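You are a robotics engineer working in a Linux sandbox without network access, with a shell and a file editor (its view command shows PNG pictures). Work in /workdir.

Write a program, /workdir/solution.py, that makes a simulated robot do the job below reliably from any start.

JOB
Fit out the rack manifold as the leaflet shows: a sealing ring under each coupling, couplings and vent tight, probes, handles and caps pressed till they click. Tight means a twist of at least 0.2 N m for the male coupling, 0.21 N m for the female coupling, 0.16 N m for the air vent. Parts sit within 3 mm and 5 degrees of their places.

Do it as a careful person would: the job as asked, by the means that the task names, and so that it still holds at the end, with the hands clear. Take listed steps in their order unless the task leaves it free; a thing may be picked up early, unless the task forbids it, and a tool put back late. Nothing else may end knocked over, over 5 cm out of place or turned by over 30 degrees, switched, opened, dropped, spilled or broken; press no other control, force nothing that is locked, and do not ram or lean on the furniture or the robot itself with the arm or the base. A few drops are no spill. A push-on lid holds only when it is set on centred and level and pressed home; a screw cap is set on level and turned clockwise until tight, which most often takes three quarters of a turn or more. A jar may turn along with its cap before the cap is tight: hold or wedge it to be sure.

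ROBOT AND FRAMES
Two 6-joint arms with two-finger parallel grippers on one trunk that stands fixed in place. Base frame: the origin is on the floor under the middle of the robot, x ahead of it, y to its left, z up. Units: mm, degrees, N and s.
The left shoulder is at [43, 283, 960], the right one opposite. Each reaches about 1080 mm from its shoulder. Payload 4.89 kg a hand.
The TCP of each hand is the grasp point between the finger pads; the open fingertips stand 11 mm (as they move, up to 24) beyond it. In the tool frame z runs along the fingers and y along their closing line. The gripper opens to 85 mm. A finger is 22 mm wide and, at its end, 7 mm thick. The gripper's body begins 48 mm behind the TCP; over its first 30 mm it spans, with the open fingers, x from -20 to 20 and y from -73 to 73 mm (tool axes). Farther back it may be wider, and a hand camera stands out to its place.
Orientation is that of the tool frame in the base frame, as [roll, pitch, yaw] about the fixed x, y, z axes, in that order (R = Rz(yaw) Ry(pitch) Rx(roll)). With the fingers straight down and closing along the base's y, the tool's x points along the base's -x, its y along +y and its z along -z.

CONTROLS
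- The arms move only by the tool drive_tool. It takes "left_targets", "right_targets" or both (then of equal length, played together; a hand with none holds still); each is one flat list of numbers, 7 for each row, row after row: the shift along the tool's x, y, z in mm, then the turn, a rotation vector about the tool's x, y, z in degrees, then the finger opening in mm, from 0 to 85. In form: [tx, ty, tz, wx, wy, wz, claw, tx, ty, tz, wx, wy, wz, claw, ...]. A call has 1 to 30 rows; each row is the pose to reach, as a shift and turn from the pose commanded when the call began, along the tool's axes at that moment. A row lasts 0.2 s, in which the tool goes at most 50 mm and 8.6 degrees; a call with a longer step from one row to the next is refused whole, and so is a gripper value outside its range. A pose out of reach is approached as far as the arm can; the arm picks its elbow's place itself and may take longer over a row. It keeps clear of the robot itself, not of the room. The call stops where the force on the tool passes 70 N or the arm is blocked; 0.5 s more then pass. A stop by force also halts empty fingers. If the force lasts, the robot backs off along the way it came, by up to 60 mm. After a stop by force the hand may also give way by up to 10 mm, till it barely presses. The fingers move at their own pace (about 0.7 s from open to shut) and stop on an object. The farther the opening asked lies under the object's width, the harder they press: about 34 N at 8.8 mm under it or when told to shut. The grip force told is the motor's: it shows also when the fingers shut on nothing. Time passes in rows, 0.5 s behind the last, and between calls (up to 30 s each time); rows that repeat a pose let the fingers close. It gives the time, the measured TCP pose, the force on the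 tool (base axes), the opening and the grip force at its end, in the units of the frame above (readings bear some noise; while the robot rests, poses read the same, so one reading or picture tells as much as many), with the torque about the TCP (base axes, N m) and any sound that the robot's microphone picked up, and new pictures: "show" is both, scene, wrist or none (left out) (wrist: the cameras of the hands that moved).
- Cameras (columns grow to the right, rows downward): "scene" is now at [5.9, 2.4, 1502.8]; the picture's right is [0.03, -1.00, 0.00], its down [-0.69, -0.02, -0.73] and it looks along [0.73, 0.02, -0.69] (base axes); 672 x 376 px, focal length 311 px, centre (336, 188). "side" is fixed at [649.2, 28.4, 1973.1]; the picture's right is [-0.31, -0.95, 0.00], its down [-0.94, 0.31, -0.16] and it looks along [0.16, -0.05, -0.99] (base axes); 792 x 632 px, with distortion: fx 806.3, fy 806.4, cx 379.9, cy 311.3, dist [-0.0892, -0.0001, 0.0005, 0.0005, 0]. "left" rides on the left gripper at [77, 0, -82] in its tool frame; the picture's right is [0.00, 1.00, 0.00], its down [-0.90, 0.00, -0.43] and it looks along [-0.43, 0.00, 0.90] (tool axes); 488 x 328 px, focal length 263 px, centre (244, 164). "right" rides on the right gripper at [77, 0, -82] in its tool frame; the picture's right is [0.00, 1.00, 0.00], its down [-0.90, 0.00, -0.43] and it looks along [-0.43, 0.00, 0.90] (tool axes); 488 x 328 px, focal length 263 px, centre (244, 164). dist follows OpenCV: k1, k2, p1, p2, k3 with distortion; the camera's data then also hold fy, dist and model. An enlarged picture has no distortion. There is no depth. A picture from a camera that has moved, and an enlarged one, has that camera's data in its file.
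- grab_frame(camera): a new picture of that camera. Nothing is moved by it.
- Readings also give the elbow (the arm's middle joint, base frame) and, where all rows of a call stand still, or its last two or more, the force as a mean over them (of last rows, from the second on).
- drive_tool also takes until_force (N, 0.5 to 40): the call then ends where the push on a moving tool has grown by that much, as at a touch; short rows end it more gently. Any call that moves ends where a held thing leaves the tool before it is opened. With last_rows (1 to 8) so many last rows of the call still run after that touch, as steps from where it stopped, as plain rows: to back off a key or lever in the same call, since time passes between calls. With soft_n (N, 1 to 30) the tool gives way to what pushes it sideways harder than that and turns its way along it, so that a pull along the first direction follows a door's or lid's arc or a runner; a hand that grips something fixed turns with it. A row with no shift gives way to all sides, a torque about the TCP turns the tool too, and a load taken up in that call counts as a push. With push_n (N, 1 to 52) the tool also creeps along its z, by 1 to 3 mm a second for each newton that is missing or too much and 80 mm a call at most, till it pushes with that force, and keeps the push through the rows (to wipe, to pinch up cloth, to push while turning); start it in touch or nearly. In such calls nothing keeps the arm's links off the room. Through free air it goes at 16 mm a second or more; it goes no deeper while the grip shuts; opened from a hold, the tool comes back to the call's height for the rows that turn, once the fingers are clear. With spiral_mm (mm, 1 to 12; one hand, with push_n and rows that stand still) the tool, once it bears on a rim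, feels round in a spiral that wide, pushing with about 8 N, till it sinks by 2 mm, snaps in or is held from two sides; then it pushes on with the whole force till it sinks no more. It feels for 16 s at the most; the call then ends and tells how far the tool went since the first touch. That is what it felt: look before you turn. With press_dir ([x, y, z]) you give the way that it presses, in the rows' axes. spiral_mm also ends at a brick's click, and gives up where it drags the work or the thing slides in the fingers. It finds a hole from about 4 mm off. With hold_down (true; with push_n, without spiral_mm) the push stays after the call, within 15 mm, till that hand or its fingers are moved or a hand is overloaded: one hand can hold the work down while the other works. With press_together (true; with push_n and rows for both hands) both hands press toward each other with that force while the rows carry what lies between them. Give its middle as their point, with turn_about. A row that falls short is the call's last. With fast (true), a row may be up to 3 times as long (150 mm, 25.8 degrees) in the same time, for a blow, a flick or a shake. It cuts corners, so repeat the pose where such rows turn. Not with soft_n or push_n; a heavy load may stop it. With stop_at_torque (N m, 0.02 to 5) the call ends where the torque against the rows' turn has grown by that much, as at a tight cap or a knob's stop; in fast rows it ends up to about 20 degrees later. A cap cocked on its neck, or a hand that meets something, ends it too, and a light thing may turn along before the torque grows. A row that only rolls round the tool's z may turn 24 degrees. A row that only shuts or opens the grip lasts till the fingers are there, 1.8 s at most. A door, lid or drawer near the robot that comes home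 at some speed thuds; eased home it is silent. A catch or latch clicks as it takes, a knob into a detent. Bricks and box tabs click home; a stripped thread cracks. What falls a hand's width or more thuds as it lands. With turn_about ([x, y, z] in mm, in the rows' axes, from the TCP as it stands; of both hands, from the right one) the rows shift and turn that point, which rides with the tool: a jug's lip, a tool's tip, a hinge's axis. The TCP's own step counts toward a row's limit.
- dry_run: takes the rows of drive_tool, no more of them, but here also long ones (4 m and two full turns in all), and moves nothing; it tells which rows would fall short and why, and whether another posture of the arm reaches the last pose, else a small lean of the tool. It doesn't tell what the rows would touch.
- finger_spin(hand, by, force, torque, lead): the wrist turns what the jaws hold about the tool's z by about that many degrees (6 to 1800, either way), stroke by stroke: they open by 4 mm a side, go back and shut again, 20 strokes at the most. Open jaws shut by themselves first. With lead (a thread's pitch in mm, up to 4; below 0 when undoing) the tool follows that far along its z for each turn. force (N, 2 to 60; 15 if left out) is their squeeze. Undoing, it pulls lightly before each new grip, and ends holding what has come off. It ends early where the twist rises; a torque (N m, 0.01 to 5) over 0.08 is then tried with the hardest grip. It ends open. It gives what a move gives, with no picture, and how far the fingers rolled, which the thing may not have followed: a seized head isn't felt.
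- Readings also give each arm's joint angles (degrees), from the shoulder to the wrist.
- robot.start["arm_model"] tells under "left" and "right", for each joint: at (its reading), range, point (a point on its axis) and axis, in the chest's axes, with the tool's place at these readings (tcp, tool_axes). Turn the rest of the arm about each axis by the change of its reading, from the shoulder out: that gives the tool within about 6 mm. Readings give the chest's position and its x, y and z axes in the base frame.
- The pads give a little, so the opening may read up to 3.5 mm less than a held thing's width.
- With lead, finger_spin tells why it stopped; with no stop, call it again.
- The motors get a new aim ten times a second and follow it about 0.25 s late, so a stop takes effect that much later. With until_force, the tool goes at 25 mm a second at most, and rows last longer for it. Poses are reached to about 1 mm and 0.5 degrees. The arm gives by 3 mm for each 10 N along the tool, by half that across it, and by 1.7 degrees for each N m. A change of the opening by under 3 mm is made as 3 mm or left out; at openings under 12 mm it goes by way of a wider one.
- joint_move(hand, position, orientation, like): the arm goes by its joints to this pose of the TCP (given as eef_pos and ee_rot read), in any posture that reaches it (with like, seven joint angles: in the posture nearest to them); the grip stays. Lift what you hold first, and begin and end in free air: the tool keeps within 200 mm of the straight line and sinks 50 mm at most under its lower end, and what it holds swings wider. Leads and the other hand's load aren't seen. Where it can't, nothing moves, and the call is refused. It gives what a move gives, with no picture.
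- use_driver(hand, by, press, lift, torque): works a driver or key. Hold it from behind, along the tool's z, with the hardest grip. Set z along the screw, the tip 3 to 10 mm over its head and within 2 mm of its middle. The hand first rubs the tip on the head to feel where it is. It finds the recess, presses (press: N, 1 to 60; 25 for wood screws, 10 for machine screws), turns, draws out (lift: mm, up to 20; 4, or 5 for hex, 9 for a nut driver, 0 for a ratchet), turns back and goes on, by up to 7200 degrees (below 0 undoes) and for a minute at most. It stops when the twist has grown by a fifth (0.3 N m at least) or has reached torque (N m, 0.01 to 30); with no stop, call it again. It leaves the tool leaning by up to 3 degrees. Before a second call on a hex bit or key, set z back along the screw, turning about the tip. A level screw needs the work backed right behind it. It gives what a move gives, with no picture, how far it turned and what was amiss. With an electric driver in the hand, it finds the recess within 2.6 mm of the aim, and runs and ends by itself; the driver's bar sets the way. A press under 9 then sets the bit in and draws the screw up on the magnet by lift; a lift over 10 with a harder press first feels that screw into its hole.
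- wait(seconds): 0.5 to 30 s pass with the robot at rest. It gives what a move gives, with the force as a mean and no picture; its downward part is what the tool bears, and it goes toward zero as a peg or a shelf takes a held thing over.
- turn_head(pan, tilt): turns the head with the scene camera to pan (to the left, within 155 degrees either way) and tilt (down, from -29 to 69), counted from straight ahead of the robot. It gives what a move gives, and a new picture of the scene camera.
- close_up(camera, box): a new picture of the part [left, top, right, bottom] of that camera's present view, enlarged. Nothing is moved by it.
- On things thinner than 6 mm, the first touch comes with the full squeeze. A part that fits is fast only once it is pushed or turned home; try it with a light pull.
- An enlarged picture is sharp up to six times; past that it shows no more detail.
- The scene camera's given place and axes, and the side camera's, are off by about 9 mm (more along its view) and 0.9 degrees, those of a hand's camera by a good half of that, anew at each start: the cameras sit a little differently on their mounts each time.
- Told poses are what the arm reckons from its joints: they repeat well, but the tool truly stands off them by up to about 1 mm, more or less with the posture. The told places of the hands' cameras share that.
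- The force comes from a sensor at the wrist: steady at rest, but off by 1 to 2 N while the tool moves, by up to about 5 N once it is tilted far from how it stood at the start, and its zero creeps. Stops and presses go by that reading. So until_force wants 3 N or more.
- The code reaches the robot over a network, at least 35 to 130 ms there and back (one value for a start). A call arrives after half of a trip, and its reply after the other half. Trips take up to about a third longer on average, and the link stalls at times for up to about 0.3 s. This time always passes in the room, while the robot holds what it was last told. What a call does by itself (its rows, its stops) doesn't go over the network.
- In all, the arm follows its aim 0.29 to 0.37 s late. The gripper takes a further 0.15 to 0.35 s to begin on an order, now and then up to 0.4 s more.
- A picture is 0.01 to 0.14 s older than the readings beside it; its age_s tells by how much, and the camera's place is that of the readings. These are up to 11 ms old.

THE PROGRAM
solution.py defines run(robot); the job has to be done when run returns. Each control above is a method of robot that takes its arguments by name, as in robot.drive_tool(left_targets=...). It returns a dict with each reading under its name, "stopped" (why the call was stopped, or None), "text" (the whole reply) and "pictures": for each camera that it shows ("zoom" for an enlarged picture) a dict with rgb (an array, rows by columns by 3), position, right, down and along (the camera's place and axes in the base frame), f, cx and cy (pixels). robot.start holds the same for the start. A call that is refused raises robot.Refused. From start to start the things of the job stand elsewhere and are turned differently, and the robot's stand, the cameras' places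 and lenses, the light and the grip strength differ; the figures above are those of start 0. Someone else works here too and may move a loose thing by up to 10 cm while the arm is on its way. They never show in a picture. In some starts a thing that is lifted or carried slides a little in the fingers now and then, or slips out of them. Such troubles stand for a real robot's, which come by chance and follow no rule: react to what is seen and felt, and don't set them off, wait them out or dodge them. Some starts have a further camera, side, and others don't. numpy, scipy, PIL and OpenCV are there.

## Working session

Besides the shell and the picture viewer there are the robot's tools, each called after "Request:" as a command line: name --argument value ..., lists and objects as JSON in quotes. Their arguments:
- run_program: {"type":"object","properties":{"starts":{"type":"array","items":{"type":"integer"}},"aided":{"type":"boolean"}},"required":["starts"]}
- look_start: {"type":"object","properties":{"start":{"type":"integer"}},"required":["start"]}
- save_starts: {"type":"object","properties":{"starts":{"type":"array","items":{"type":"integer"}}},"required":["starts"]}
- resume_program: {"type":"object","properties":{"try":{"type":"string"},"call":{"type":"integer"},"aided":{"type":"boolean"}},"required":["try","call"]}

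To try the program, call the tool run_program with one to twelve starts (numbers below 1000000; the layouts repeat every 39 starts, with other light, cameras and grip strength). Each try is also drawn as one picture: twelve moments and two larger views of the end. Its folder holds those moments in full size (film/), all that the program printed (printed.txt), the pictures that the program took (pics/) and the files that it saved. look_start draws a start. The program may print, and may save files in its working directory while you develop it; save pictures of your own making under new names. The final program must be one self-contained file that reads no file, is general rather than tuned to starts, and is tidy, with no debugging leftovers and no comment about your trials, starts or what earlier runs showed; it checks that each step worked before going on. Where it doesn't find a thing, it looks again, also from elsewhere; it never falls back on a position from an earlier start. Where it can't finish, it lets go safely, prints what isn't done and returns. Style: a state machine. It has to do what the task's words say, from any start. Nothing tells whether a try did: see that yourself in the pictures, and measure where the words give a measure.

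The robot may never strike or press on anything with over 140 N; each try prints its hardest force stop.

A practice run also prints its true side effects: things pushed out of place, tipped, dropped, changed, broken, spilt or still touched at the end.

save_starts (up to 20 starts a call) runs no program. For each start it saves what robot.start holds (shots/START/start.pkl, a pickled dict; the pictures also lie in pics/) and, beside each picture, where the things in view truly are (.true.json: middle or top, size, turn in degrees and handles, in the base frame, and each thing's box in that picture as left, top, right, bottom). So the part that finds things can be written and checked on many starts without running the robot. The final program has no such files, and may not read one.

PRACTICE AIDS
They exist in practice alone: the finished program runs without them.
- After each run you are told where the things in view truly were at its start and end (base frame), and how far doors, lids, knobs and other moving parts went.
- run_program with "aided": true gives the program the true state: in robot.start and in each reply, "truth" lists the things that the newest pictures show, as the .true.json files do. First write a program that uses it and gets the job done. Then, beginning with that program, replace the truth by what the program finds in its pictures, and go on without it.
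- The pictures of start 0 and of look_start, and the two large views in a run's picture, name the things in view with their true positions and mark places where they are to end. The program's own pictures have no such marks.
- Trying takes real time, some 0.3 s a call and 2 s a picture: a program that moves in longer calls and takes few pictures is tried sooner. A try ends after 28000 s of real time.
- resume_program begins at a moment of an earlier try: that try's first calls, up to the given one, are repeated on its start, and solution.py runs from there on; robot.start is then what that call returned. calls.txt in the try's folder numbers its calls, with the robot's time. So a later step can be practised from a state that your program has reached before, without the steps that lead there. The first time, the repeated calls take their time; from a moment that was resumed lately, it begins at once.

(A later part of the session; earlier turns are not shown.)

```bash
cd /workdir && cat src/j_survey.py src/k_grips.py
```

```text
# ---------------------------------------------------------------------------
# Finding the manifold, calibrating the hand cameras on it, and surveying the table
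# ---------------------------------------------------------------------------

MARKS = manifold_marks()
FLAT = (10, 10, 0.01, 0.01, 0.01, 5)


def spot_manifold(world, views):
    """The manifold's pose by its coloured bands and valves, and how well they match."""
    band = MARKS.pieces[0].middle
    steps = np.arange(-12, 13, 3.0)
    shifts = np.array([(x, y, 0) for x in steps for y in steps])
    results = [(None, 0.0)]
    for view in views:
        patches = {}
        for colour in BAR_Y:
            _, _, stats, centres = cv2.connectedComponentsWithStats((view.contrasts[colour] > 0.5).astype(np.uint8))
            points = view.on_level(centres[1:], world.level + BAR_TOP)
            sizes = stats[1:, cv2.CC_STAT_AREA] / np.array([view.scale(p) for p in points]) ** 2
            patches[colour] = points[world.on_table(points, 0) & (sizes > 120)] if len(points) else []
        for red, blue in itertools.product(patches["red"], patches["blue"]):
            if abs(norm(red - blue) - 2 * BAR_Y["red"]) < 28:
                sights = [(v, hidden_from(v, red, [])) for v in views if v.shows((red + blue) / 2)]
                starts = [pose(red, turn(EZ, bearing(red - blue) - 90 + yaw)) @ pose(-band) for yaw in range(-20, 21, 4)]
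                for score, T in search(MARKS, [shifted(T, (world.level - T[2, 3]) * EZ) for T in starts], shifts, sights, 1):
                    results.append((refine(MARKS, T, sights, FLAT), score))
    return max(results, key=lambda r: r[1])


def sight_ports(arm, ports, reach):
    """Close-ups of the ports in view, as (view, port, pixel of its middle)."""
    world, found = arm.world, []
    for port in ports:
        centre = world.place(port)
        if arm.camera.outlook().shows(centre, 25):
            view = arm.camera.close_up(centre, 2 * (port.rims[1][0] + reach) + 8)
            at, support = find_rims(view, centre, port.rims, reach, hidden_from(view, centre, world.known(world.manifold)))
            if support > 0.4:
                found.append((view, port, view.project(at)))
    return found


def solve_mount(arm, sightings, level_slack):
    """Fits the camera's mount and the manifold's pose to the sightings; returns the typical miss in mm."""
    world = arm.world
    before = world.manifold.pose

    def misses(x):
        mount, T = twist(x[:6]), before @ flat_pose(*x[6:])
        out = []
        for view, port, pixel in sightings:
            view.mount, point = mount, apply(T, port.top)
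            out.append((view.project(point) - pixel) / view.scale(point))
        return np.concatenate(out)

    slack = np.array([6, 6, 12, 0.7, 0.7, 0.7, 30, 30, level_slack, 5])
    fit = least_squares(lambda x: np.r_[misses(x), 0.15 * x / slack], np.r_[untwist(arm.camera.mount), np.zeros(4)],
                        loss="soft_l1", f_scale=0.3)
    arm.camera.mount = twist(fit.x[:6])
    world.move_manifold(before @ flat_pose(*fit.x[6:]))
    return float(np.percentile(abs(misses(fit.x)), 80))


def calibrate(arm):
    """Finds how the hand's camera sits, by turning the hand over the manifold and touching a well."""
    world = arm.world
    for distance in (330, 420):
        view = arm.look(apply(world.manifold.pose, MARKS.middle * (0.5, 1, 1)), distance, 300)
        T, score = spot_manifold(world, [view])
        if score > 0.35:
            break
    else:
        raise Setback(f"the {arm.name} camera does not see the manifold")
    world.move_manifold(T)
    arm.camera.balance = colour_balance(view.rgb)
    spots = [apply(T, (x, 0, 66.6)) for x in (0, 30, 60, 90)]
    spot = min(spots, key=lambda p: abs(norm((p - arm.base)[:2]) - 700))
    spot = spot + unit((arm.base - spot) * (1, 1, 0)) * max(norm((spot - arm.base)[:2]) - 850, 0)
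    facing = bearing(spot - arm.base) + 90
    ports = sorted(RIMMED_PORTS, key=lambda port: norm(world.place(port) - spot))[:4]
    sightings = []
    for height, roll in ((150, 0), (150, 100), (150, -100), (65, -100), (65, 60)):
        arm.travel(pose(spot + height * EZ, frame(-EZ, heading(facing + roll))), 85)
        sightings += sight_ports(arm, ports, 16 if len(sightings) < 6 else 6)
        if sightings:
            solve_mount(arm, sightings, 0.01)
    if len(sightings) < 10:
        raise Setback(f"the {arm.name} camera sees too few ports")
    well = min(WELLS.values(), key=lambda port: norm(world.place(port) - arm.base))
    over = min((pose(world.place(well), turn(np.cross(world.place(well) - arm.base, EZ) * (1, 1, 0), lean)
                     @ frame(-EZ, heading(facing))) @ pose((0, 0, -finger_tip(0))) for lean in (0, 10, 20)),
               key=lambda T: not arm.model.reaches(shifted(T, 25 * EZ), 15))
    if over[2, 2] < -0.999:
        arm.travel(shifted(over, 25 * EZ), 0)
        arm.glide(shifted(over, 8 * EZ))
        if arm.feel(shifted(over, -12 * EZ), 4, 1.5):
            arm.rest()
            world.level += arm.pose[2, 3] - over[2, 3]
            world.move_manifold(shifted(world.manifold.pose, (world.level - world.manifold.pose[2, 3]) * EZ))
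        arm.glide(shifted(over, 30 * EZ))
    miss = solve_mount(arm, sightings, 0.01)
    arm.sightings = sightings
    if miss > 0.8:
        raise Setback(f"the {arm.name} camera's calibration does not add up")


def overview(arm):
    """Pictures of the arm's half of the table from above."""
    views, middle = [], np.clip(arm.world.manifold.middle[1], -130, 130)
    for k, y in enumerate((90, 290, 490)):
        for x in (610, 790, 970)[::-1 if k % 2 else 1]:
            views.append(arm.look(np.array([x, middle + y * arm.sign, arm.world.level]), 370, 330))
    return views


def mosaic(views, paint, z, low, high, step):
    """How surely the level z has this paint, rows along y and columns along x; NaN where no view shows it."""
    x, y = np.meshgrid(np.arange(low[0], high[0], step), np.arange(low[1], high[1], step))
    points = np.stack([x, y, np.full_like(x, z)], -1)
    total, count = np.zeros(x.shape), np.zeros(x.shape)
    for view in views:
        pixels = view.project(points)
        hand = cover(view, [apply(t.pose, piece.corners) for t in view.gripper for piece in t.shape.pieces], 8)
        weight = ~lookup(hand, pixels, True) * view.rays(pixels)[..., 2] ** 6
        total, count = total + weight * lookup(view.share(paint), pixels), count + weight
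    return np.where(count > 0, total / np.maximum(count, 1e-9), np.nan)


def spot_faces(world, views, paint, height, half, yaws, most, edge_only=False):
    """The poses of up to so many level rectangles of one paint; of a leaning board only the front edge counts."""
    step, rim = 4.0, 14.0
    low, high = world.AREA[0] - 100, world.AREA[1] + 100
    image = np.nan_to_num(mosaic(views, paint, world.level + height, low, high, step) * 2 - 1).astype(np.float32)
    span = np.arange(-int((norm(half) + 2 * rim) / step), int((norm(half) + 2 * rim) / step) + 1) * step
    grid = np.stack([*np.meshgrid(span, span), np.zeros((len(span),) * 2)], -1)
    scores = []
    for yaw in yaws:
        local = (grid @ turn(EZ, yaw))[..., :2]
        outside = (abs(local) - half).max(-1)
        ring = (outside / step + 0.5).clip(0, 1) * (outside < rim) * ~(edge_only & (local[..., 0] > 0))
        face = (0.5 - outside / step).clip(0, 1) * np.where(outside > -rim, 1, 0.3)
        scores.append(cv2.filter2D(image, -1, 0.6 * face / face.sum() - 0.4 * ring / ring.sum(), borderType=cv2.BORDER_CONSTANT))
    scores, found = np.array(scores), []
    while len(found) < most and scores.max() > 0.5:
        k, row, column = np.unravel_index(scores.argmax(), scores.shape)
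        found.append(flat_pose(low[0] + column * step, low[1] + row * step, world.level, yaws[k]))
        rows, columns = np.ogrid[:scores.shape[1], :scores.shape[2]]
        scores[:, np.hypot(rows - row, columns - column) * step < 1.8 * min(half)] = 0
    return found


def find_fixtures(world, views):
    """Finds the trays, the cartons and the leaflet."""
    def fitted(name, shape, T):
        sights = [(v, hidden_from(v, T[:3, 3], [world.manifold])) for v in views if v.shows(apply(T, shape.corners)).mean() > 0.3]
        outline = Shape(shape.pieces[0])
        return Thing(name, shape, refine(outline, T, sights, FLAT, (8, 6, 4, 3)))

    rows, columns = np.nonzero(ndimage.binary_opening(mosaic(views, "table", world.level, *world.AREA, 5.0) > 0.5, iterations=3))
    world.table = ConvexHull(world.AREA[0] + 5.0 * np.c_[columns, rows]).equations
    quarter = np.arange(-45, 45, 3.0)
    trays = sorted(spot_faces(world, views, "black", 10, (95, 87), quarter, 2), key=lambda T: -T[1, 3])
    world.fixtures = [fitted("tray", RING_TRAY if T[1, 3] > world.manifold.middle[1] else SOCKET_TRAY, T) for T in trays]
    world.fixtures += [fitted("carton", CARTON, T) for T in spot_faces(world, views, "tan", 63, CARTON.high[:2], quarter, 4)]
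    world.fixtures += [Thing("leaflet", LEAFLET, T @ pose((-20, 0, 0)))
                       for T in spot_faces(world, views, "white", 0, (20, 210), np.arange(-20, 20.1, 1.0), 1, True)]


def inspect(arm, point):
    """Looks closely at a place from two sides and takes stock of the parts there."""
    world, views = arm.world, []
    for _ in range(2):
        arm.travel(arm.vantage(point, 235, [view.eye for view in views[:1]], world.loose()))
        whole = arm.camera.picture()
        spots = [part.middle for part in world.loose() if part.pose is not None and norm(part.middle - point) < 70]
        spots += [spot for colour in world.MISTAKEN_FOR for _, spot, _ in world.strays(whole, colour) if norm(spot - point) < 125]
        taken = []
        for spot in sorted([point] + spots, key=lambda p: norm(p - point))[:9]:
            if whole.shows(spot, 25) and not any(view.shows(spot, 34 * view.scale(spot)) for view in taken):
                taken.append(arm.camera.close_up(spot, 115))
        views += taken
    world.take_stock(views)
    return views


def leads(world, views):
    """Places where the views show something that may be one of the missing parts, the likeliest first."""
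    colours = {part.colour for part in world.loose() if part.pose is None}
    found = [(size, spot, colour) for view in views for colour in colours for size, spot, _ in world.strays(view, colour)]
    votes = [sum(min(size, 300) for size, other, paint in found if paint == colour and norm(other - spot) < 20)
             / max(sum(view.shows(spot, 20) for view in views), 1) for _, spot, colour in found]
    return [found[k][1] for k in np.argsort(votes)[::-1]]


# ---------------------------------------------------------------------------
# Planning how to take a part and where to set it down
# ---------------------------------------------------------------------------

@dataclass
class Pick:
    """The grip is the tool's pose in the part's frame; the hand comes in and leaves along the way out."""
    hold: Hold
    grip: np.ndarray
    opening: float
    way_out: np.ndarray
    cost: float


def spins(step):
    return np.array([flat_pose(0, 0, 0, a) for a in range(0, 360, step)])


@functools.lru_cache(None)
def grips_by(hold, shape):
    """For each direction of the fingers, the grips that meet this hold and nothing wider, with their costs."""
    patch = np.array(list(itertools.product(*(np.arange(-h, h + 0.01, 1.0) for h in hold.half))))
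    skin = carried(spins(15)[:4] if hold.is_round else [np.eye(4)], shape.skin(2.0)).reshape(-1, 3) - hold.middle
    wider = skin[abs(skin @ hold.across) > hold.width / 2 + 0.5]
    u, depth = (a.reshape(-1, 1) for a in np.meshgrid(np.arange(-14, 14.1, 2), np.arange(-6, 22.1, 1.5)))
    groups = []
    for angle in range(0, 360, 10):
        for side in (1,) if hold.is_round else (1, -1):
            R = frame(turn(hold.across, angle) @ np.roll(hold.across, 1), side * hold.across)
            p, w = patch @ R, wider @ R
            touching = (np.minimum(11 - abs(p[:, 0] - u), np.minimum(depth - p[:, 2], 37 - depth + p[:, 2])) / 4).clip(0, 1)
            contact = touching.sum(1) if hold.is_round else 17 * (touching.sum(1) / min(len(patch), 120)).clip(0, 1) ** 2
            blocked = ((abs(w[:, 0] - u) < 12.2) & (depth - w[:, 2] > -1.2)).any(1) | (depth[:, 0] - (skin @ R)[:, 2].min() > 48)
            good = (contact >= 5.5) & ~blocked
            centre = (touching @ patch)[good] / touching.sum(1)[good, None] + hold.middle
            costs = hold.cost + 5 * np.maximum(1 - contact[good] / 17, 0) + norm(centre - shape.middle) / 16
            offsets = np.c_[u, 0 * u, depth - finger_tip(hold.width)][good]
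            if good.any():
                groups.append((shifted(pose(hold.middle, R), offsets @ R.T), costs))
    return groups


def any_grips(part, hold):
    """The grips by this hold that come from above, with their costs."""
    up = part.pose[2, :3]
    rolls = flat_pose(0, 0, 0, bearing(up)) @ spins(12) if hold.is_round else np.eye(4)[None]
    grips, costs = [np.zeros((0, 4, 4))], [np.zeros(0)]
    for group, cost in grips_by(hold, part.shape):
        for roll in rolls:
            _, slope, down = up @ (roll @ group[0])[:3, :3]
            if abs(slope) < 0.45 and down < -0.45:
                grips.append(roll @ group)
                costs.append(cost + (math.degrees(math.acos(-max(down, -1))) / 42) ** 2 + 6 * slope ** 2)
    return np.concatenate(grips), np.concatenate(costs)


def top_grips(part, tips):
    """The grips straight along the part's axis, with the fingertips at this height on it."""
    hold = part.kind.holds[0]
    return spins(10 if hold.is_round else 180) @ pose((0, 0, tips + finger_tip(hold.width)), frame(-EZ, EY))


def way_out(arm, part, T, opening):
    """A direction in which hand and part can leave this pose, or None."""
    world, others = arm.world, arm.world.known(part)
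    inward = unit((arm.base - T[:3, 3]) * (1, 1, 0))
    steps = np.array([0, 3, 7, 12, 18, 26, 36, 48, 60.0])[:, None]
    if arm.room(T[None], opening, others, spacing=9.0, fingers=False).min() < 3:
        return None
    for way in [EZ, -T[:3, 2], unit(EZ + 0.5 * inward)] + [unit(EZ + heading(a)) for a in range(0, 360, 60)]:
        poses = shifted(T, steps * way)
        load = world.clearance(carried(shifted(part.pose, steps * way), part.shape.skin(4.0)), others, 4.0).min(1)
        if (arm.model.reaches(poses, 5).all() and load.min() > min(load[0], 1.0) - 0.4
                and world.clearance(carried(poses, finger_shape(round(opening)).skin(3.0)), world.known(), 4.0).min() > 0.2
                and arm.room(poses[::2], opening, others, spacing=12.0, fingers=False).min() > 2.5):
            return way
    return None


def best_pick(arm, part, hold, grips, costs, onward, bound=np.inf):
    """The cheapest of these grips that touches nothing else and from which onward(hold, grip) finds a way on."""
    world, others = arm.world, arm.world.known(part)
    poses = part.pose @ grips
    lowest = carried(poses, finger_shape(round(hold.width)).corners)[..., 2].min(-1) - world.level
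    usable = arm.model.reaches(poses, 10) & (lowest > 0.25) & np.isfinite(costs)
    grips, poses = grips[usable], poses[usable]
    costs = costs[usable] + 1.5 * np.maximum(2.2 - lowest[usable], 0) + arm.effort(poses) / 8
    best, checks, failures = None, 0, collections.Counter()
    order = np.argsort(costs)
    for batch in np.split(order, range(400, len(order), 400)):
        if not len(batch) or costs[batch[0]] >= bound or checks > 60:
            break
        options, closed = [], None
        for gap, penalty in ((0, 0), (2.2, 1.6), (3.5, 0.7), (6, 0)):
            tips = finger_shape(round(min(hold.width + 2 * gap, 85))).skin(4.5)
            clear = world.gaps(carried(poses[batch], tips), others, 4.0).min(-1)
            closed = clear if closed is None else closed
            clear = np.minimum(clear, closed + 1)
            batch, clear, closed = batch[clear > 0.4], clear[clear > 0.4], closed[clear > 0.4]
            if not len(batch):
                break
            options += [(costs[k] + penalty + 0.3 * (4 - c) ** 2, k, gap) for k, c in zip(batch, clear) if gap]
        for cost, k, gap in sorted(options):
            direction = tuple(np.round(grips[k, :3, 1:3], 2).ravel())
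            if cost >= bound or checks > 60:
                break
            if failures[direction] < 3:
                opening = min(hold.width + 2 * gap, 85)
                further = onward(hold, grips[k])
                way = way_out(arm, part, poses[k], opening) if further is not None else None
                checks += further is not None
                failures[direction] += 1 if way is None else 3
                if way is not None and cost + further < bound:
                    best = Pick(hold, grips[k], opening, way, cost + further)
                    bound = best.cost
    return best


def free_spots(arm, part):
    """Places on the bare table where the arm has room to work, the best first, with their costs."""
    world = arm.world
    spots = np.array([(x, y, world.level) for x in np.arange(420, 1000, 20.0) for y in np.arange(-500, 501, 20.0)])
    spots = spots[world.on_table(spots, 55)]
    room = world.gaps(spots + 8 * EZ, world.known(part), 150.0)
    costs = ((150 - room) / 55) ** 2 + ((norm((spots - arm.base)[:, :2]) - 600) / 130) ** 2
    costs += norm(spots - world.manifold.middle) / 400 + np.where(room < 45, np.inf, 0)
    chosen = []
    for k in np.argsort(costs):
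        if np.isfinite(costs[k]) and len(chosen) < 5 and all(norm(spots[k] - spot) > 70 for spot, _ in chosen):
            chosen.append((spots[k], costs[k]))
    return chosen


def lying_up(part, grip):
    """The direction in the part that points up once it is laid down from this grip."""
    if part.kind is HANDLE:
        return -EY if grip[1, 2] > 0 else EY
    return unit(-grip[:3, 2] * (1, 1, 0) + 1e-6 * grip[:3, 0])


def best_place(arm, part, hold, grip, up, spots, start):
    """The tool's pose, and its cost, that sets the part down on a free spot with this direction of it up."""
    if up @ grip[:3, 2] > -0.25 or abs(up @ grip[:3, 1]) > 0.3 or not spots:
        return None
    world, others = arm.world, arm.world.known(part)
    rest = frame(up, np.roll(up, 1) + (0.1, 0.2, 0.3)).T
    height = -((part.shape.corners - part.shape.middle) @ up).min()
    held = spins(15) @ pose((0, 0, height), rest) @ pose(-part.shape.middle) @ grip
    opening = min(hold.width + 14, 85)
    if min(carried(held[0], s.corners)[:, 2].min() - margin for s, margin in (
            (finger_shape(round(hold.width)), 0.8), (link_shape(round(opening)), 4), (hand_shape(), 6))) < 0:
        return None
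    poses = np.concatenate([shifted(held, spot) for spot, _ in spots])
    costs = np.repeat([cost - spots[0][1] for _, cost in spots], len(held)) + arm.effort(poses, start) / 3
    costs += (np.maximum(abs(arm.model.solve(poses)[0][:, 4] - 90) - 35, 0) / 20) ** 2
    usable = np.flatnonzero(arm.model.reaches(poses, 25) & arm.model.reaches(shifted(poses, 70 * EZ), 15))
    for k in usable[np.argsort(costs[usable])][:40]:
        if arm.room(poses[k][None], opening, others, spacing=16.0, table=False).min() > 12:
            return poses[k], costs[k]
    return None


def plan_move(arm, part, stand):
    """A pick from which the part can be stood up, or else laid down, on a free spot."""
    spots, best = free_spots(arm, part), None

    def onward(hold, grip):
        place = best_place(arm, part, hold, grip, EZ if stand else lying_up(part, grip), spots, part.pose @ grip)
        return None if place is None else place[1] / 3

    for hold in part.kind.holds:
        grips, costs = any_grips(part, hold)
        if stand:
            lean = np.degrees(np.arccos(-grips[:, 2, 2].clip(-1, 1)))
            costs = np.where((lean < 75) & (abs(grips[:, 2, 1]) < 0.1), costs + (lean / 50) ** 2, np.inf)
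        best = best_pick(arm, part, hold, grips, costs, onward, best.cost if best else np.inf) or best
    return best


def best_fit(arm, part, hold, grip, seats, start):
    """Among the part's seated poses, the tool pose that is free, and its cost."""
    others, opening = arm.world.known(part), min(hold.width + 10, 85)
    poses = seats @ grip
    costs = arm.effort(poses, start) / 3 + (np.maximum(abs(arm.model.solve(poses)[0][:, 4] - 90) - 35, 0) / 20) ** 2
    usable = np.flatnonzero(arm.model.reaches(poses, 4) & arm.model.reaches(shifted(poses, 55 * EZ), 3))
    best = None
    for k in usable[np.argsort(costs[usable])]:
        if best and costs[k] > best[1]:
            break
        room = arm.room(shifted(poses[k], np.outer((0, 15, 35), EZ)), opening, others, spacing=7.0, fingers=False).min()
        tips = arm.world.gaps(apply(poses[k], finger_shape(round(opening)).skin(3.0)), others, 6.0).min()
        cost = costs[k] + max(12 - room, 0) / 3
        if room > 4 and tips > 0.8 and (best is None or cost < best[1]):
            best = poses[k], cost
    return best


def plan_insertion(arm, part, seats):
    """A slanted pick from which the part can be put straight into its place."""
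    hold = part.kind.holds[0]

    def onward(hold, grip):
        fit = best_fit(arm, part, hold, grip, seats, part.pose @ grip)
        return None if fit is None else fit[1] / 3

    grips, costs = any_grips(part, hold)
    lean = np.degrees(np.arccos(-grips[:, 2, 2].clip(-1, 1)))
    lowest = carried(grips, finger_shape(round(hold.width)).corners)[..., 2].min(-1)
    costs = np.where((lean < 65) & (lowest > hold.middle[2] - hold.half[2] + 1), costs + (lean / 50) ** 2, np.inf)
    return best_pick(arm, part, hold, grips, costs, onward)
```

```bash
cd /workdir && cat src/l_handling.py exp/devtools.py exp/common.py exp/e5.py exp/e6.py exp/e7.py ed.py dev.py t2.py last.py
```

```text
# ---------------------------------------------------------------------------
# Taking parts and setting them down
# ---------------------------------------------------------------------------

def is_where_expected(arm, part):
    view = arm.camera.close_up(part.middle, 100)
    sights = arm.world.sights([view], part.middle, part)
    if not sights or judge(part.shape, part.pose, sights)[1] < 0.3:
        return True
    T, quality, _ = arm.world.settle(part, part.pose, sights)
    moved = norm(view.project(apply(T, part.shape.middle)) - view.project(part.middle)) / view.scale(part.middle)
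    if DEBUG: print('   pre-grasp', part.name, 'q %.2f moved %.1f' % (quality, moved), 'turn %.1f' % angle_between(T[:3, 2], part.pose[:3, 2]))
    return quality > 0.3 and moved < 3 and angle_between(T[:3, 2], part.pose[:3, 2]) < 10


def measure_load(arm, part):
    """Looks at the held part and brings its pose in the hand up to date; returns how far its ends had shifted."""
    before = arm.pose @ arm.load.pose
    view = arm.camera.close_up(apply(before, part.shape.middle), 2 * part.shape.radius + 20)
    view.gripper = view.gripper[:2]
    sights = [(view, hidden_from(view, apply(before, part.shape.middle), []))]
    closing = arm.pose[:3, 1]
    axes = frame(before[:3, 2], closing) if abs(before[:3, 2] @ closing) < 0.5 else arm.pose[:3, :3]
    shape = probe("steel") if part.kind is PROBE else part.shape
    T = refine(shape, before, sights, (2, 0.5, 2, 1, 6, 15), axes=axes)
    quality = judge(shape, T, sights)[0]
    if DEBUG: print('   in hand', part.name, 'q %.2f' % quality, 'open', arm.opening, 'shift', (apply(T, part.shape.middle) - apply(before, part.shape.middle)) @ arm.pose[:3, :3], 'axis', (T[:3, 2] - before[:3, 2]) @ arm.pose[:3, :3] * 57.3); arm.last = (view, T)
    if quality < 0.25:
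        raise Setback(f"the {part.name} is not in the fingers as it was taken")
    ends = [(0, 0, 0), (0, 0, part.shape.high[2])]
    shift = norm(view.project(apply(T, ends)) - view.project(apply(before, ends))).max() / view.scale(T[:3, 3])
    if shift > 2.0:
        arm.load.pose = inverse(arm.pose) @ T
    return shift


def take(arm, part, pick):
    T = part.pose @ pick.grip
    above = shifted(T, 60 * pick.way_out)
    arm.travel(above, pick.opening)
    if not is_where_expected(arm, part):
        raise Setback(f"the {part.name} has been moved")
    arm.glide(shifted(T, 40 * pick.way_out))
    if arm.feel(T, 7, 5.0):
        arm.glide(above)
        raise Setback(f"the fingers met something on their way to the {part.name}")
    arm.settle(T)
    width = arm.set_claw(pick.hold.width - (2 if part.kind in RINGS else 9))
    if DEBUG: print('   grip', part.name, 'width', width, 'of', pick.hold.width, 'force', arm.reading('finger_force'), 'tilt %.0f' % angle_between(T[:3, 2], -EZ), 'patch on pad', apply(inverse(pick.grip), pick.hold.middle) - (0, 0, finger_tip(pick.hold.width)))
    if not -3.5 < width - pick.hold.width < 2:
        arm.set_claw(pick.opening)
        arm.glide(above)
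        raise Setback(f"the fingers did not close on the {part.name}")
    held = inverse(arm.pose) @ part.pose
    held[1, 3] -= apply(held, pick.hold.middle)[1]
    arm.load, part.pose = Thing(part.name, part.shape, held), None
    arm.glide(shifted(T, 10 * pick.way_out), step=5.0)
    arm.glide(above, step=25.0)
    measure_load(arm, part)


def let_go(arm, part, gap=7.0):
    """Opens the fingers and takes them straight up, clear of the part."""
    part.pose, arm.load = arm.pose @ arm.load.pose, None
    arm.set_claw(min(arm.opening + 2 * gap, 85))
    arm.aim = arm.pose
    top = apply(part.pose, part.shape.corners)[:, 2].max()
    arm.glide(shifted(arm.aim, 8 * EZ), step=8.0)
    arm.glide(shifted(arm.aim, max(top + 32 - arm.aim[2, 3], 10) * EZ), step=25.0)


def set_down(arm, part, hold, stand):
    grip = inverse(arm.load.pose)
    place = best_place(arm, part, hold, grip, EZ if stand else lying_up(part, grip), free_spots(arm, part), arm.aim)
    if place is None:
        raise Setback(f"there is no place to set the {part.name} down")
    T = place[0]
    arm.travel(shifted(T, 35 * EZ))
    measure_load(arm, part)
    arm.glide(shifted(T, 5 * EZ))
    touched = arm.feel(shifted(T, -4 * EZ), 3.5, 1.0)
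    if DEBUG: print('   set down', part.name, touched, 'dz %.1f' % (arm.pose[2, 3] - T[2, 3]), 'F', arm.force, 'tilt %.0f' % angle_between(T[:3, 2], -EZ), T[:3, 3])
    let_go(arm, part)


def upright(part):
    """The part's pose without the little lean that its measurement has."""
    return pose(part.middle, frame(EZ, part.pose[:3, 1])) @ pose(-part.shape.middle)


def sight_port(arm, port, reach=5.0):
    """Where the port lies, seen from where the camera is."""
    world = arm.world
    centre = world.place(port)
    view = arm.camera.close_up(centre, 2 * (port.rims[1][0] + reach) + 8)
    return find_rims(view, centre, port.rims, reach, hidden_from(view, centre, world.known(world.manifold)))
import pickle as _pickle, time as _time, os as _os
np.set_printoptions(precision=2, suppress=True, linewidth=170)
DEBUG=True
class Rec:
    """Records every call (without the pixels) in log.pkl."""
    def __init__(self, robot, n0=0):
        self._r = robot; self.start = dict(robot.start); self.Refused = robot.Refused; self._n = n0
        if 'arm_model' not in self.start or len(self.start.get('pictures',{}))<3:
            self.start['arm_model']=_pickle.load(open('/workdir/shots/0/start.pkl','rb'))['arm_model']
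            self.start['pictures']={c:robot.grab_frame(camera=c)['pictures'][c] for c in ('scene','left','right')}
            self.start.update({k:v for k,v in robot.wait(seconds=0.5).items() if k!='pictures'}); self._n+=4
        self._f = open('log.pkl', 'wb'); self._dump('start', {}, self.start); self._t = _time.time()
    def _dump(self, name, kw, r):
        r = dict(r); r['real']=_time.time()
        if 'pictures' in r: r['pictures'] = {c: {k: v for k, v in p.items() if k != 'rgb'} for c, p in r['pictures'].items()}
        _pickle.dump((self._n, name, kw, r), self._f); self._f.flush()
    def __getattr__(self, name):
        fn = getattr(self._r, name)
        def call(**kw):
            r = fn(**kw); self._n += 1; self._dump(name, kw, r); return r
        return call
def setup(robot, state=None):
    d=_pickle.load(open(state,'rb')) if state else None
    robot=Rec(robot, d['n'] if d else 0); link=Link(robot); W=World(); arms=Arm(link,'left',W), Arm(link,'right',W)
    if d: restore(d,W,arms)
    return (robot, link, W, *arms)
def restore(d,W,arms=()):
    W.level,W.table=d['level'],d['table']; W.manifold.pose=d['manifold']
    shapes={'ring':RING_TRAY,'socket':SOCKET_TRAY,'carton':CARTON,'leaflet':LEAFLET}
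    W.fixtures=[Thing(n,shapes[s],T) for n,s,T in d['fixtures']]
    for p,v in zip(W.parts,d['parts']): p.__dict__.update(v)
    for a in arms:
        a.camera.mount,a.camera.balance,load,a.aim,a.claw=d[a.name]
        if load is not None: a.load=Thing(W.parts[load[0]].name,W.parts[load[0]].shape,load[1])
def snapshot(W,arms,n=0):
    names={id(RING_TRAY):'ring',id(SOCKET_TRAY):'socket',id(CARTON):'carton',id(LEAFLET):'leaflet'}
    d=dict(n=n,level=W.level,table=W.table,manifold=W.manifold.pose,fixtures=[(f.name,names[id(f.shape)],f.pose) for f in W.fixtures],
           parts=[{k:v for k,v in p.__dict__.items() if k not in('kind','shape')} for p in W.parts])
    for a in arms: d[a.name]=(a.camera.mount,a.camera.balance,a.load and ([p.shape for p in W.parts].index(a.load.shape),a.load.pose),a.aim,a.claw)
    return d
def checkpoint(robot,W,arms,tag=''):
    _pickle.dump(snapshot(W,arms,robot._n),open(f'state{robot._n}.pkl','wb')); print('CHECKPOINT',robot._n,tag,'t',arms[0].link.readings['clock'],'real',round(_time.time()-robot._t))
def say(tag,r,arm):
    print(tag,'| n',arm.link.robot._n,'t',r.get('clock'),'stop',r.get('stopped'),'pos',arm.pose[:3,3],'F',arm.force,'tq',arm.reading('wrist_torque'),'open',arm.opening,'grip',arm.reading('finger_force'),
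          {k:v for k,v in r.items() if not k.startswith(('left','right','chest','head','clock','stopped','text','pictures','truth'))})
def truth(r,name): return [(t['name'],t['centre'],t['yaw'],t['tilt']) for t in r.get('truth',[]) if name in t['name']]
def pack(v): return dict(rgb=v.rgb,told=v.told,mount=v.mount,f=v.f,centre=v.centre,size=v.size,balance=v.balance,gripper=[(t.name,t.pose,[(p.paint,p.corners,p.is_round) for p in t.shape.pieces]) for t in v.gripper])
def tr(robot,cam,name):
    r=robot.grab_frame(camera=cam); print('   truth',truth(r,name))
def top_take(arm,part,tips=None):
    part.pose=upright(part); tips=part.kind.tips if tips is None else tips
    g=top_grips(part,tips); pick=best_pick(arm,part,part.kind.holds[0],g,np.zeros(len(g)),lambda h,g:0.)
    take(arm,part,pick)
def hover(arm,port,rolls=(0,)):
    W=arm.world; c=W.place(port); found=[]
    P=np.array([pose(c+115*EZ,frame(-EZ,heading(a))) for a in range(0,360,10)])
    q6=arm.model.solve(P)[0][:,5]
    for roll in rolls:
        T=P[np.argmin(abs(q6-roll))]; arm.travel(T); at,sup=sight_port(arm,port); found.append(at); print('   port',roll,at-c,round(sup,2))
    return np.mean(found,0)
def over(arm,at,dz):
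    """tool pose that has the load's foot at at+dz"""
    T=arm.aim; return shifted(T,at+dz*EZ-apply(T@arm.load.pose,(0,0,0)))
def tail(r): return r['text'].split('head pan, tilt')[-1].split('\n',1)[-1][:330]
def stand_up(robot,arm,part):
    for k in range(3):
        inspect(arm,part.middle); print(part.name,part.middle,part.pose[:3,2],round(part.quality,2))
        if part.pose[2,2]>0.985: break
        pick=plan_move(arm,part,True); stand=pick is not None; pick=pick or plan_move(arm,part,False)
        take(arm,part,pick); set_down(arm,part,pick.hold,stand)
def brief(tag,r,arm): print('  ',tag,'n',arm.link.robot._n,'z %.1f'%arm.pose[2,3],'F',arm.force,'|',tail(r)[:150].replace('\n',' / '))
def press_test(robot,arm,top,name,forces=(10,20,30,40,50)):
    P=np.array([pose(top+finger_tip(0)*EZ,frame(-EZ,heading(a))) for a in range(0,360,10)]); T=P[np.argmin(arm.effort(P))]
    arm.travel(shifted(T,20*EZ),0); arm.feel(shifted(T,-15*EZ),4,2.); print('   touch top z %.1f'%(arm.pose[2,3]-finger_tip(0)))
    for f in forces:
        r=arm.drive([arm.aim]*6,push_n=f); brief(f,r,arm)
    arm.glide(shifted(T,3*EZ)); arm.feel(shifted(T,-15*EZ),4,1.); print('   touch top z %.1f'%(arm.pose[2,3]-finger_tip(0)))
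    arm.glide(shifted(T,50*EZ),claw=60); r=robot.grab_frame(camera=arm.name); print(sorted(truth(r,name),key=lambda t:-t[1][2])[:1],truth(r,'manif'))
def spiral(arm,tag,force=10,mm=4):
    p0=arm.pose[:3,3]; t=arm.link.readings['clock']
    r=arm.drive([arm.aim]*2,push_n=force,spiral_mm=mm,press_dir=(-arm.aim[2,:3]).tolist())
    print('  spiral',tag,'moved',arm.pose[:3,3]-p0,'F',arm.force,'dt %.1f'%(r['clock']-t),{k:v for k,v in r.items() if not k.startswith(('left','right','chest','head','clock','text','pictures','truth'))})
def run(robot):
    robot,link,W,L,R=setup(robot); t0=_time.time()
    for a in (L,R): a.park()
    head=Camera(link,'scene'); views=[head.close_up(np.array([770,y,790.]),420) for y in (0,)]
    T,score=spot_manifold(W,views); W.move_manifold(T)
    out={'head':[pack(v) for v in views+[head.picture()]],'near':[]}; wide=[]
    for a in (L,R):
        calibrate(a); out[a.name]=[(pack(v),(p.x,p.y,p.z),px) for v,p,px in a.sightings]; out[a.name+'M']=W.manifold.pose
        wide+=overview(a); a.park()
    find_fixtures(W,wide); out['wide']=[pack(v) for v in wide]; out['before']=snapshot(W,(L,R))
    checkpoint(robot,W,(L,R),'overview')
    visited=[]; arm=R
    for k in range(24):
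        spots=[p for p in leads(W,wide) if all(norm(p-q)>25 for q in visited)]
        if not spots: break
        side=lambda p: L if p[1]>W.manifold.middle[1] else R
        spot=min(spots[:8],key=lambda p:(side(p) is not arm,norm(p-arm.aim[:3,3]))); visited.append(spot)
        if side(spot) is not arm: arm.park(); arm=side(spot)
        out['near'].append((spot,[pack(v) for v in inspect(arm,spot)]))
    arm.park()
    checkpoint(robot,W,(L,R),'stock'); out['after']=snapshot(W,(L,R))
    for p in W.parts: print(p.name, None if p.pose is None else (p.middle, p.pose[:3,2], round(float(p.quality),2)))
    _pickle.dump(out,open('survey.pkl','wb'))
def tr(robot,cam,name):
    r=robot.grab_frame(camera=cam); print('   truth',truth(r,name))
def top_take(arm,part,tips=None):
    part.pose=upright(part); tips=part.kind.tips if tips is None else tips
    g=top_grips(part,tips); pick=best_pick(arm,part,part.kind.holds[0],g,np.zeros(len(g)),lambda h,g:0.)
    take(arm,part,pick)
def hover(arm,port,rolls=(0,)):
    W=arm.world; c=W.place(port); found=[]
    P=np.array([pose(c+115*EZ,frame(-EZ,heading(a))) for a in range(0,360,10)])
    q6=arm.model.solve(P)[0][:,5]
    for roll in rolls:
        T=P[np.argmin(abs(q6-roll))]; arm.travel(T); at,sup=sight_port(arm,port); found.append(at); print('   port',roll,at-c,round(sup,2))
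    return np.mean(found,0)
def over(arm,at,dz):
    """tool pose that has the load's foot at at+dz"""
    T=arm.aim; return shifted(T,at+dz*EZ-apply(T@arm.load.pose,(0,0,0)))
def run(robot):
    robot,link,W,L,R=setup(robot,'/workdir/runs/012_start0/state202.pkl'); arms=(L,R); t0=_time.time()
    # calibration data
    out=[]; M=W.manifold.pose
    for x,y,h,roll,tilt in ((-10,-42,150,0,0),(110,42,150,90,0),(110,-42,130,-90,20),(0,42,130,150,20),(50,0,80,-150,0),(50,0,140,30,-25)):
        spot=apply(M,(x,y,66)); Rm=turn(EX,tilt)@frame(-EZ,heading(bearing(spot-L.base)+90+roll)); T=pose(spot-h*Rm[:,2],Rm)
        if L.model.reaches(T): L.travel(T,85); out+=[(pack(v),(p.x,p.y,p.z),px) for v,p,px in sight_ports(L,RIMMED_PORTS,5)]
    _pickle.dump(out,open('bundle.pkl','wb'))
    rings=[p for p in W.parts if p.kind is SMALL_RING]+[p for p in W.parts if p.kind is LARGE_RING]
    for ring,port in zip(rings,[*MALE_PORTS.values(),*FEMALE_PORTS.values()]):
        inspect(L,ring.middle); ring.pose[2,3]=W.level+20; top_take(L,ring)
        at=hover(L,port,(100,-80))
        T=over(L,at,1.3); L.travel(shifted(T,15*EZ)); L.glide(shifted(T,3*EZ)); L.settle(T); let_go(L,ring,2.5)
        ring.seat=pose(port.top-1.4*EZ); W.move_manifold(W.manifold.pose); tr(robot,'left','ring')
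    L.park(); checkpoint(robot,W,arms,'rings')
    part=W.parts[1]
    for k in range(3):
        inspect(R,part.middle); print(part.name,part.middle,part.pose[:3,2],part.quality); tr(robot,'right','male')
        if part.pose[2,2]>0.98: break
        pick=plan_move(R,part,True); stand=pick is not None; pick=pick or plan_move(R,part,False)
        take(R,part,pick); set_down(R,part,pick.hold,stand)
    top_take(R,part)
    at=hover(R,MALE_PORTS['blue'],(100,-80)); T=over(R,at,0); R.travel(shifted(T,15*EZ)); measure_load(R,part); T=over(R,at,0); R.settle(shifted(T,4*EZ))
    checkpoint(robot,W,arms,'over port'); print('T',T[:3,3])
    r=R.drive(R.rows_to(R.aim,shifted(T,-14*EZ),1.0),until_force=5); say('down',r,R); print(r['text'][-400:]); tr(robot,'right','male')
def run(robot):
    robot,link,W,L,R=setup(robot,'/workdir/runs/016_start0/state589.pkl'); arms=(L,R); h=W.parts[5]
    T=shifted(L.aim,(1.5,1.0,-4)); L.glide(shifted(T,4*EZ))
    r=L.drive(L.rows_to(L.aim,shifted(T,-15*EZ),1.0),until_force=4); brief('handle down %.1f'%(L.pose[2,3]-T[2,3]),r,L)
    spiral(L,'handle'); r=L.drive([L.aim]*6,push_n=35); brief('in grip',r,L); L.glide(shifted(L.aim,0*EZ)); brief('rest',L.rest(),L)
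    let_go(L,h); h.seat=pose((VALVE_X,-42,59.2)); W.move_manifold(W.manifold.pose);  r=robot.grab_frame(camera='left'); print(truth(r,'handle'),truth(r,'manif'))
    for p,port,off in ((W.parts[13],WELLS['blue'],(0,0,0)),(W.parts[16],WELLS['red'],(2,1.5,0))):
        inspect(L,p.middle); seats=pose(W.place(port)-19*EZ)@spins(15)
        pick=plan_insertion(L,p,seats)
        if pick is None:
            pick=plan_move(L,p,False); take(L,p,pick); set_down(L,p,pick.hold,False); inspect(L,p.middle); pick=plan_insertion(L,p,seats)
        take(L,p,pick); at=hover(L,port,(0,)); seats=pose(at+off-19*EZ)@spins(15)
        T=best_fit(L,p,pick.hold,inverse(L.load.pose),seats,L.aim)[0]; L.travel(shifted(T,40*EZ)); L.settle(shifted(T,23*EZ)); checkpoint(robot,W,arms,'probe over'); print(T[:3,2])
        r=L.drive(L.rows_to(L.aim,shifted(T,-2*EZ),1.0),until_force=4); brief('probe down %.1f'%(L.pose[2,3]-T[2,3]),r,L)
        if L.pose[2,3]-T[2,3]>12: spiral(L,'probe')
        let_go(L,p,5); press_test(robot,L,apply(p.pose,(0,0,55)),'probe',(15,30,45)); p.seat=pose(port.top-19*EZ); W.move_manifold(W.manifold.pose)
def sub(f,a,b,n=1):
    f='/workdir/src/'+f if '/' not in f else f
    s=open(f).read(); assert a in s,(f,a); assert n==0 or s.count(a)==1,(f,a,s.count(a)); open(f,'w').write(s.replace(a,b))
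def between(f,a,b,new):
    f='/workdir/src/'+f if '/' not in f else f
    s=open(f).read(); i=s.index(a); j=s.index(b,i+1) if b else len(s); open(f,'w').write(s[:i]+new+s[j:])
"""offline helpers"""
import pickle, glob, json, os
from PIL import Image
from lib import *
from tile import tile
np.set_printoptions(precision=2,suppress=True,linewidth=170)
def calls(run):
    out=[]
    with open(f'{run}/log.pkl','rb') as f:
        while True:
            try: out.append(pickle.load(f))
            except Exception: break
    return out
def tool_pose(st,h): return pose(st[h+'_eef_pos'],Rotation.from_euler('xyz',st[h+'_ee_rot'],degrees=True).as_matrix())
def shots(run):
    """list of (call no, camera, picture dict with rgb, state, file)"""
    files=[f for f in sorted(glob.glob(f'{run}/pics/*.png'),key=lambda f:int(os.path.basename(f).split('_')[0])) if not os.path.basename(f).startswith('000')]
    out=[]; st={}
    for n,name,kw,r in calls(run):
        st=dict(st); st.update({k:v for k,v in r.items() if k!='pictures'})
        if name=='start': continue
        for c,p in r.get('pictures',{}).items():
            f=next(f for f in files if f.endswith(f'_{c}.png')); files.remove(f)
            p=dict(p); p['rgb']=np.array(Image.open(f).convert('RGB'))
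            out.append((n,kw.get('camera',c),p,st,f))
    return out
def rect(view,origin,ex,ey,xr,yr,s,grid=10,gain=1.0):
    """picture on the plane origin + a*ex + b*ey; a to the right, b up"""
    a=np.arange(xr[0],xr[1],1/s); b=np.arange(yr[1],yr[0],-1/s)
    P=np.asarray(origin)+a[None,:,None]*np.asarray(ex)+b[:,None,None]*np.asarray(ey)
    im=sample(view.rgb,view.project(P)); im=(255*(im/255.)**(1/gain)).astype('u1')
    if grid:
        o=im.copy()
        for v in range(int(np.ceil(xr[0]/grid))*grid,int(xr[1]),grid):
            x=int(round((v-xr[0])*s)); cv2.line(o,(x,0),(x,im.shape[0]),(255,255,0) if v else (255,0,255),1)
        for v in range(int(np.ceil(yr[0]/grid))*grid,int(yr[1]),grid):
            y=int(round((yr[1]-v)*s)); cv2.line(o,(0,y),(im.shape[1],y),(255,255,0) if v else (255,0,255),1)
        im=cv2.addWeighted(im,0.75,o,0.25,0)
        st=grid*(2 if grid*s<32 else 1)
        for v in range(int(np.ceil(xr[0]/st))*st,int(xr[1]),st): cv2.putText(im,str(v),(int((v-xr[0])*s)-8,10),0,0.33,(255,255,0),1)
        for v in range(int(np.ceil(yr[0]/st))*st,int(yr[1]),st): cv2.putText(im,str(v),(0,int((yr[1]-v)*s)+3),0,0.33,(255,255,0),1)
    return im
def save(ims,name,cols=None):
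    cols=cols or len(ims); h=max(i.shape[0] for i in ims); w=max(i.shape[1] for i in ims)
    W=np.zeros((h*((len(ims)+cols-1)//cols),w*cols,3),'u1')
    for k,i in enumerate(ims): W[k//cols*h:k//cols*h+i.shape[0],k%cols*w:k%cols*w+i.shape[1]]=i
    Image.fromarray(W).save(f'/workdir/pics/{name}.png')
MOUNT0={'right':twist([-5.98,.16,-7.89,.04,-.24,-.33]),'left':twist([-1.2,.3,-11.5,-.72,-.05,-.13])}
def views0(run): return [View(s[2],MOUNT0.get(s[1])) for s in shots(run)]
def ld(f,mount=None):
    p=json.load(open(f+'.json')); p['rgb']=np.array(Image.open(f+'.png').convert('RGB')); return View(p,mount)
def tri(*obs):
    A=np.zeros((3,3)); b=np.zeros(3)
    for v,p in obs:
        d=v.rays(np.array(p,float)); Q=np.eye(3)-np.outer(d,d); A+=Q; b+=Q@v.eye
    x=np.linalg.solve(A,b); return x,max(norm(np.cross(v.rays(np.array(p,float)),x-v.eye)) for v,p in obs).round(1)
def overlay(view,things,zoom=1):
    im=cv2.resize(view.rgb,None,fx=zoom,fy=zoom,interpolation=cv2.INTER_LINEAR)
    for shape,T in things:
        for b in draw(shape,T,view,0.7)[1]:
            for p in b.pixels: cv2.circle(im,tuple(int(round((t+.5)*zoom-.5)) for t in p),0,(255,255,0) if b.paint!='steel' else (0,255,255),-1)
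    return im
def unpack(d):
    v=View.__new__(View); v.__dict__.update(d); v.gripper=[Thing(n,Shape(*[Piece(*p) for p in ps]),T) for n,T,ps in d['gripper']]; return v
from dev import *
import sys,lib,time
exec(open('exp/devtools.py').read())
class Stub:
    def __init__(s,n): s.start=pickle.load(open(f'/workdir/shots/{n%39}/start.pkl','rb'))
def load(run,key='after'):
    d=pickle.load(open(f'runs/{run}/survey.pkl','rb')); W=World(); link=Link(Stub(int(run.split('start')[1]))); arms=Arm(link,'left',W),Arm(link,'right',W)
    restore(d[key],W,arms); return d,W,arms
def show(W):
    for p in W.parts: print(p.name, None if p.pose is None else (p.middle, p.pose[:3,2], round(float(p.quality),2)))
if __name__=='__main__':
  for run in [a for a in sys.argv[1:] if a[0]!='-']:
    d,W,arms=load(run)
    for p in W.parts:
        if p.kind in RINGS or p.pose is None or (p.pose[2,2]>0.99): continue
        a=arms[int(p.middle[1]<W.manifold.middle[1])]; t=time.time(); k=plan_move(a,p,p.kind is not PROBE)
        if k is not None and '-a' not in sys.argv: continue
        if k is None: k=plan_move(a,p,False); print('LAY',end=' ')
        if k is None: print(p.name,'NONE',time.time()-t); continue
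        T=p.pose@k.grip
        print(p.name,'w',k.hold.width,'open',k.opening,'cost %.1f'%k.cost,'tilt %.0f'%angle_between(T[:3,2],-EZ),'lean %.0f'%angle_between(k.grip[:3,2],-EZ),'cam z %.1f'%T[2,0],'way',k.way_out,'tip',apply(k.grip,(0,0,finger_tip(k.hold.width))),'%.1fs'%(time.time()-t))
"""last.py RUN n [cols]: the last n pictures of a run (or a:b)"""
from dev import *
import sys
fs=sorted(glob.glob(f'runs/{sys.argv[1]}/pics/*.png'),key=lambda f:int(os.path.basename(f).split('_')[0]))
a=sys.argv[2]; fs=fs[-int(a):] if ':' not in a else [f for f in fs if int(a.split(':')[0])<=int(os.path.basename(f).split('_')[0])<=int(a.split(':')[1])]
ims=[]
for f in fs:
    im=np.array(Image.open(f).convert('RGB').resize((488,328))); cv2.putText(im,os.path.basename(f)[:-4],(4,18),0,0.6,(255,255,0),2); ims.append(im)
save(ims,'m1',int(sys.argv[3]) if len(sys.argv)>3 else min(len(ims),4))
```

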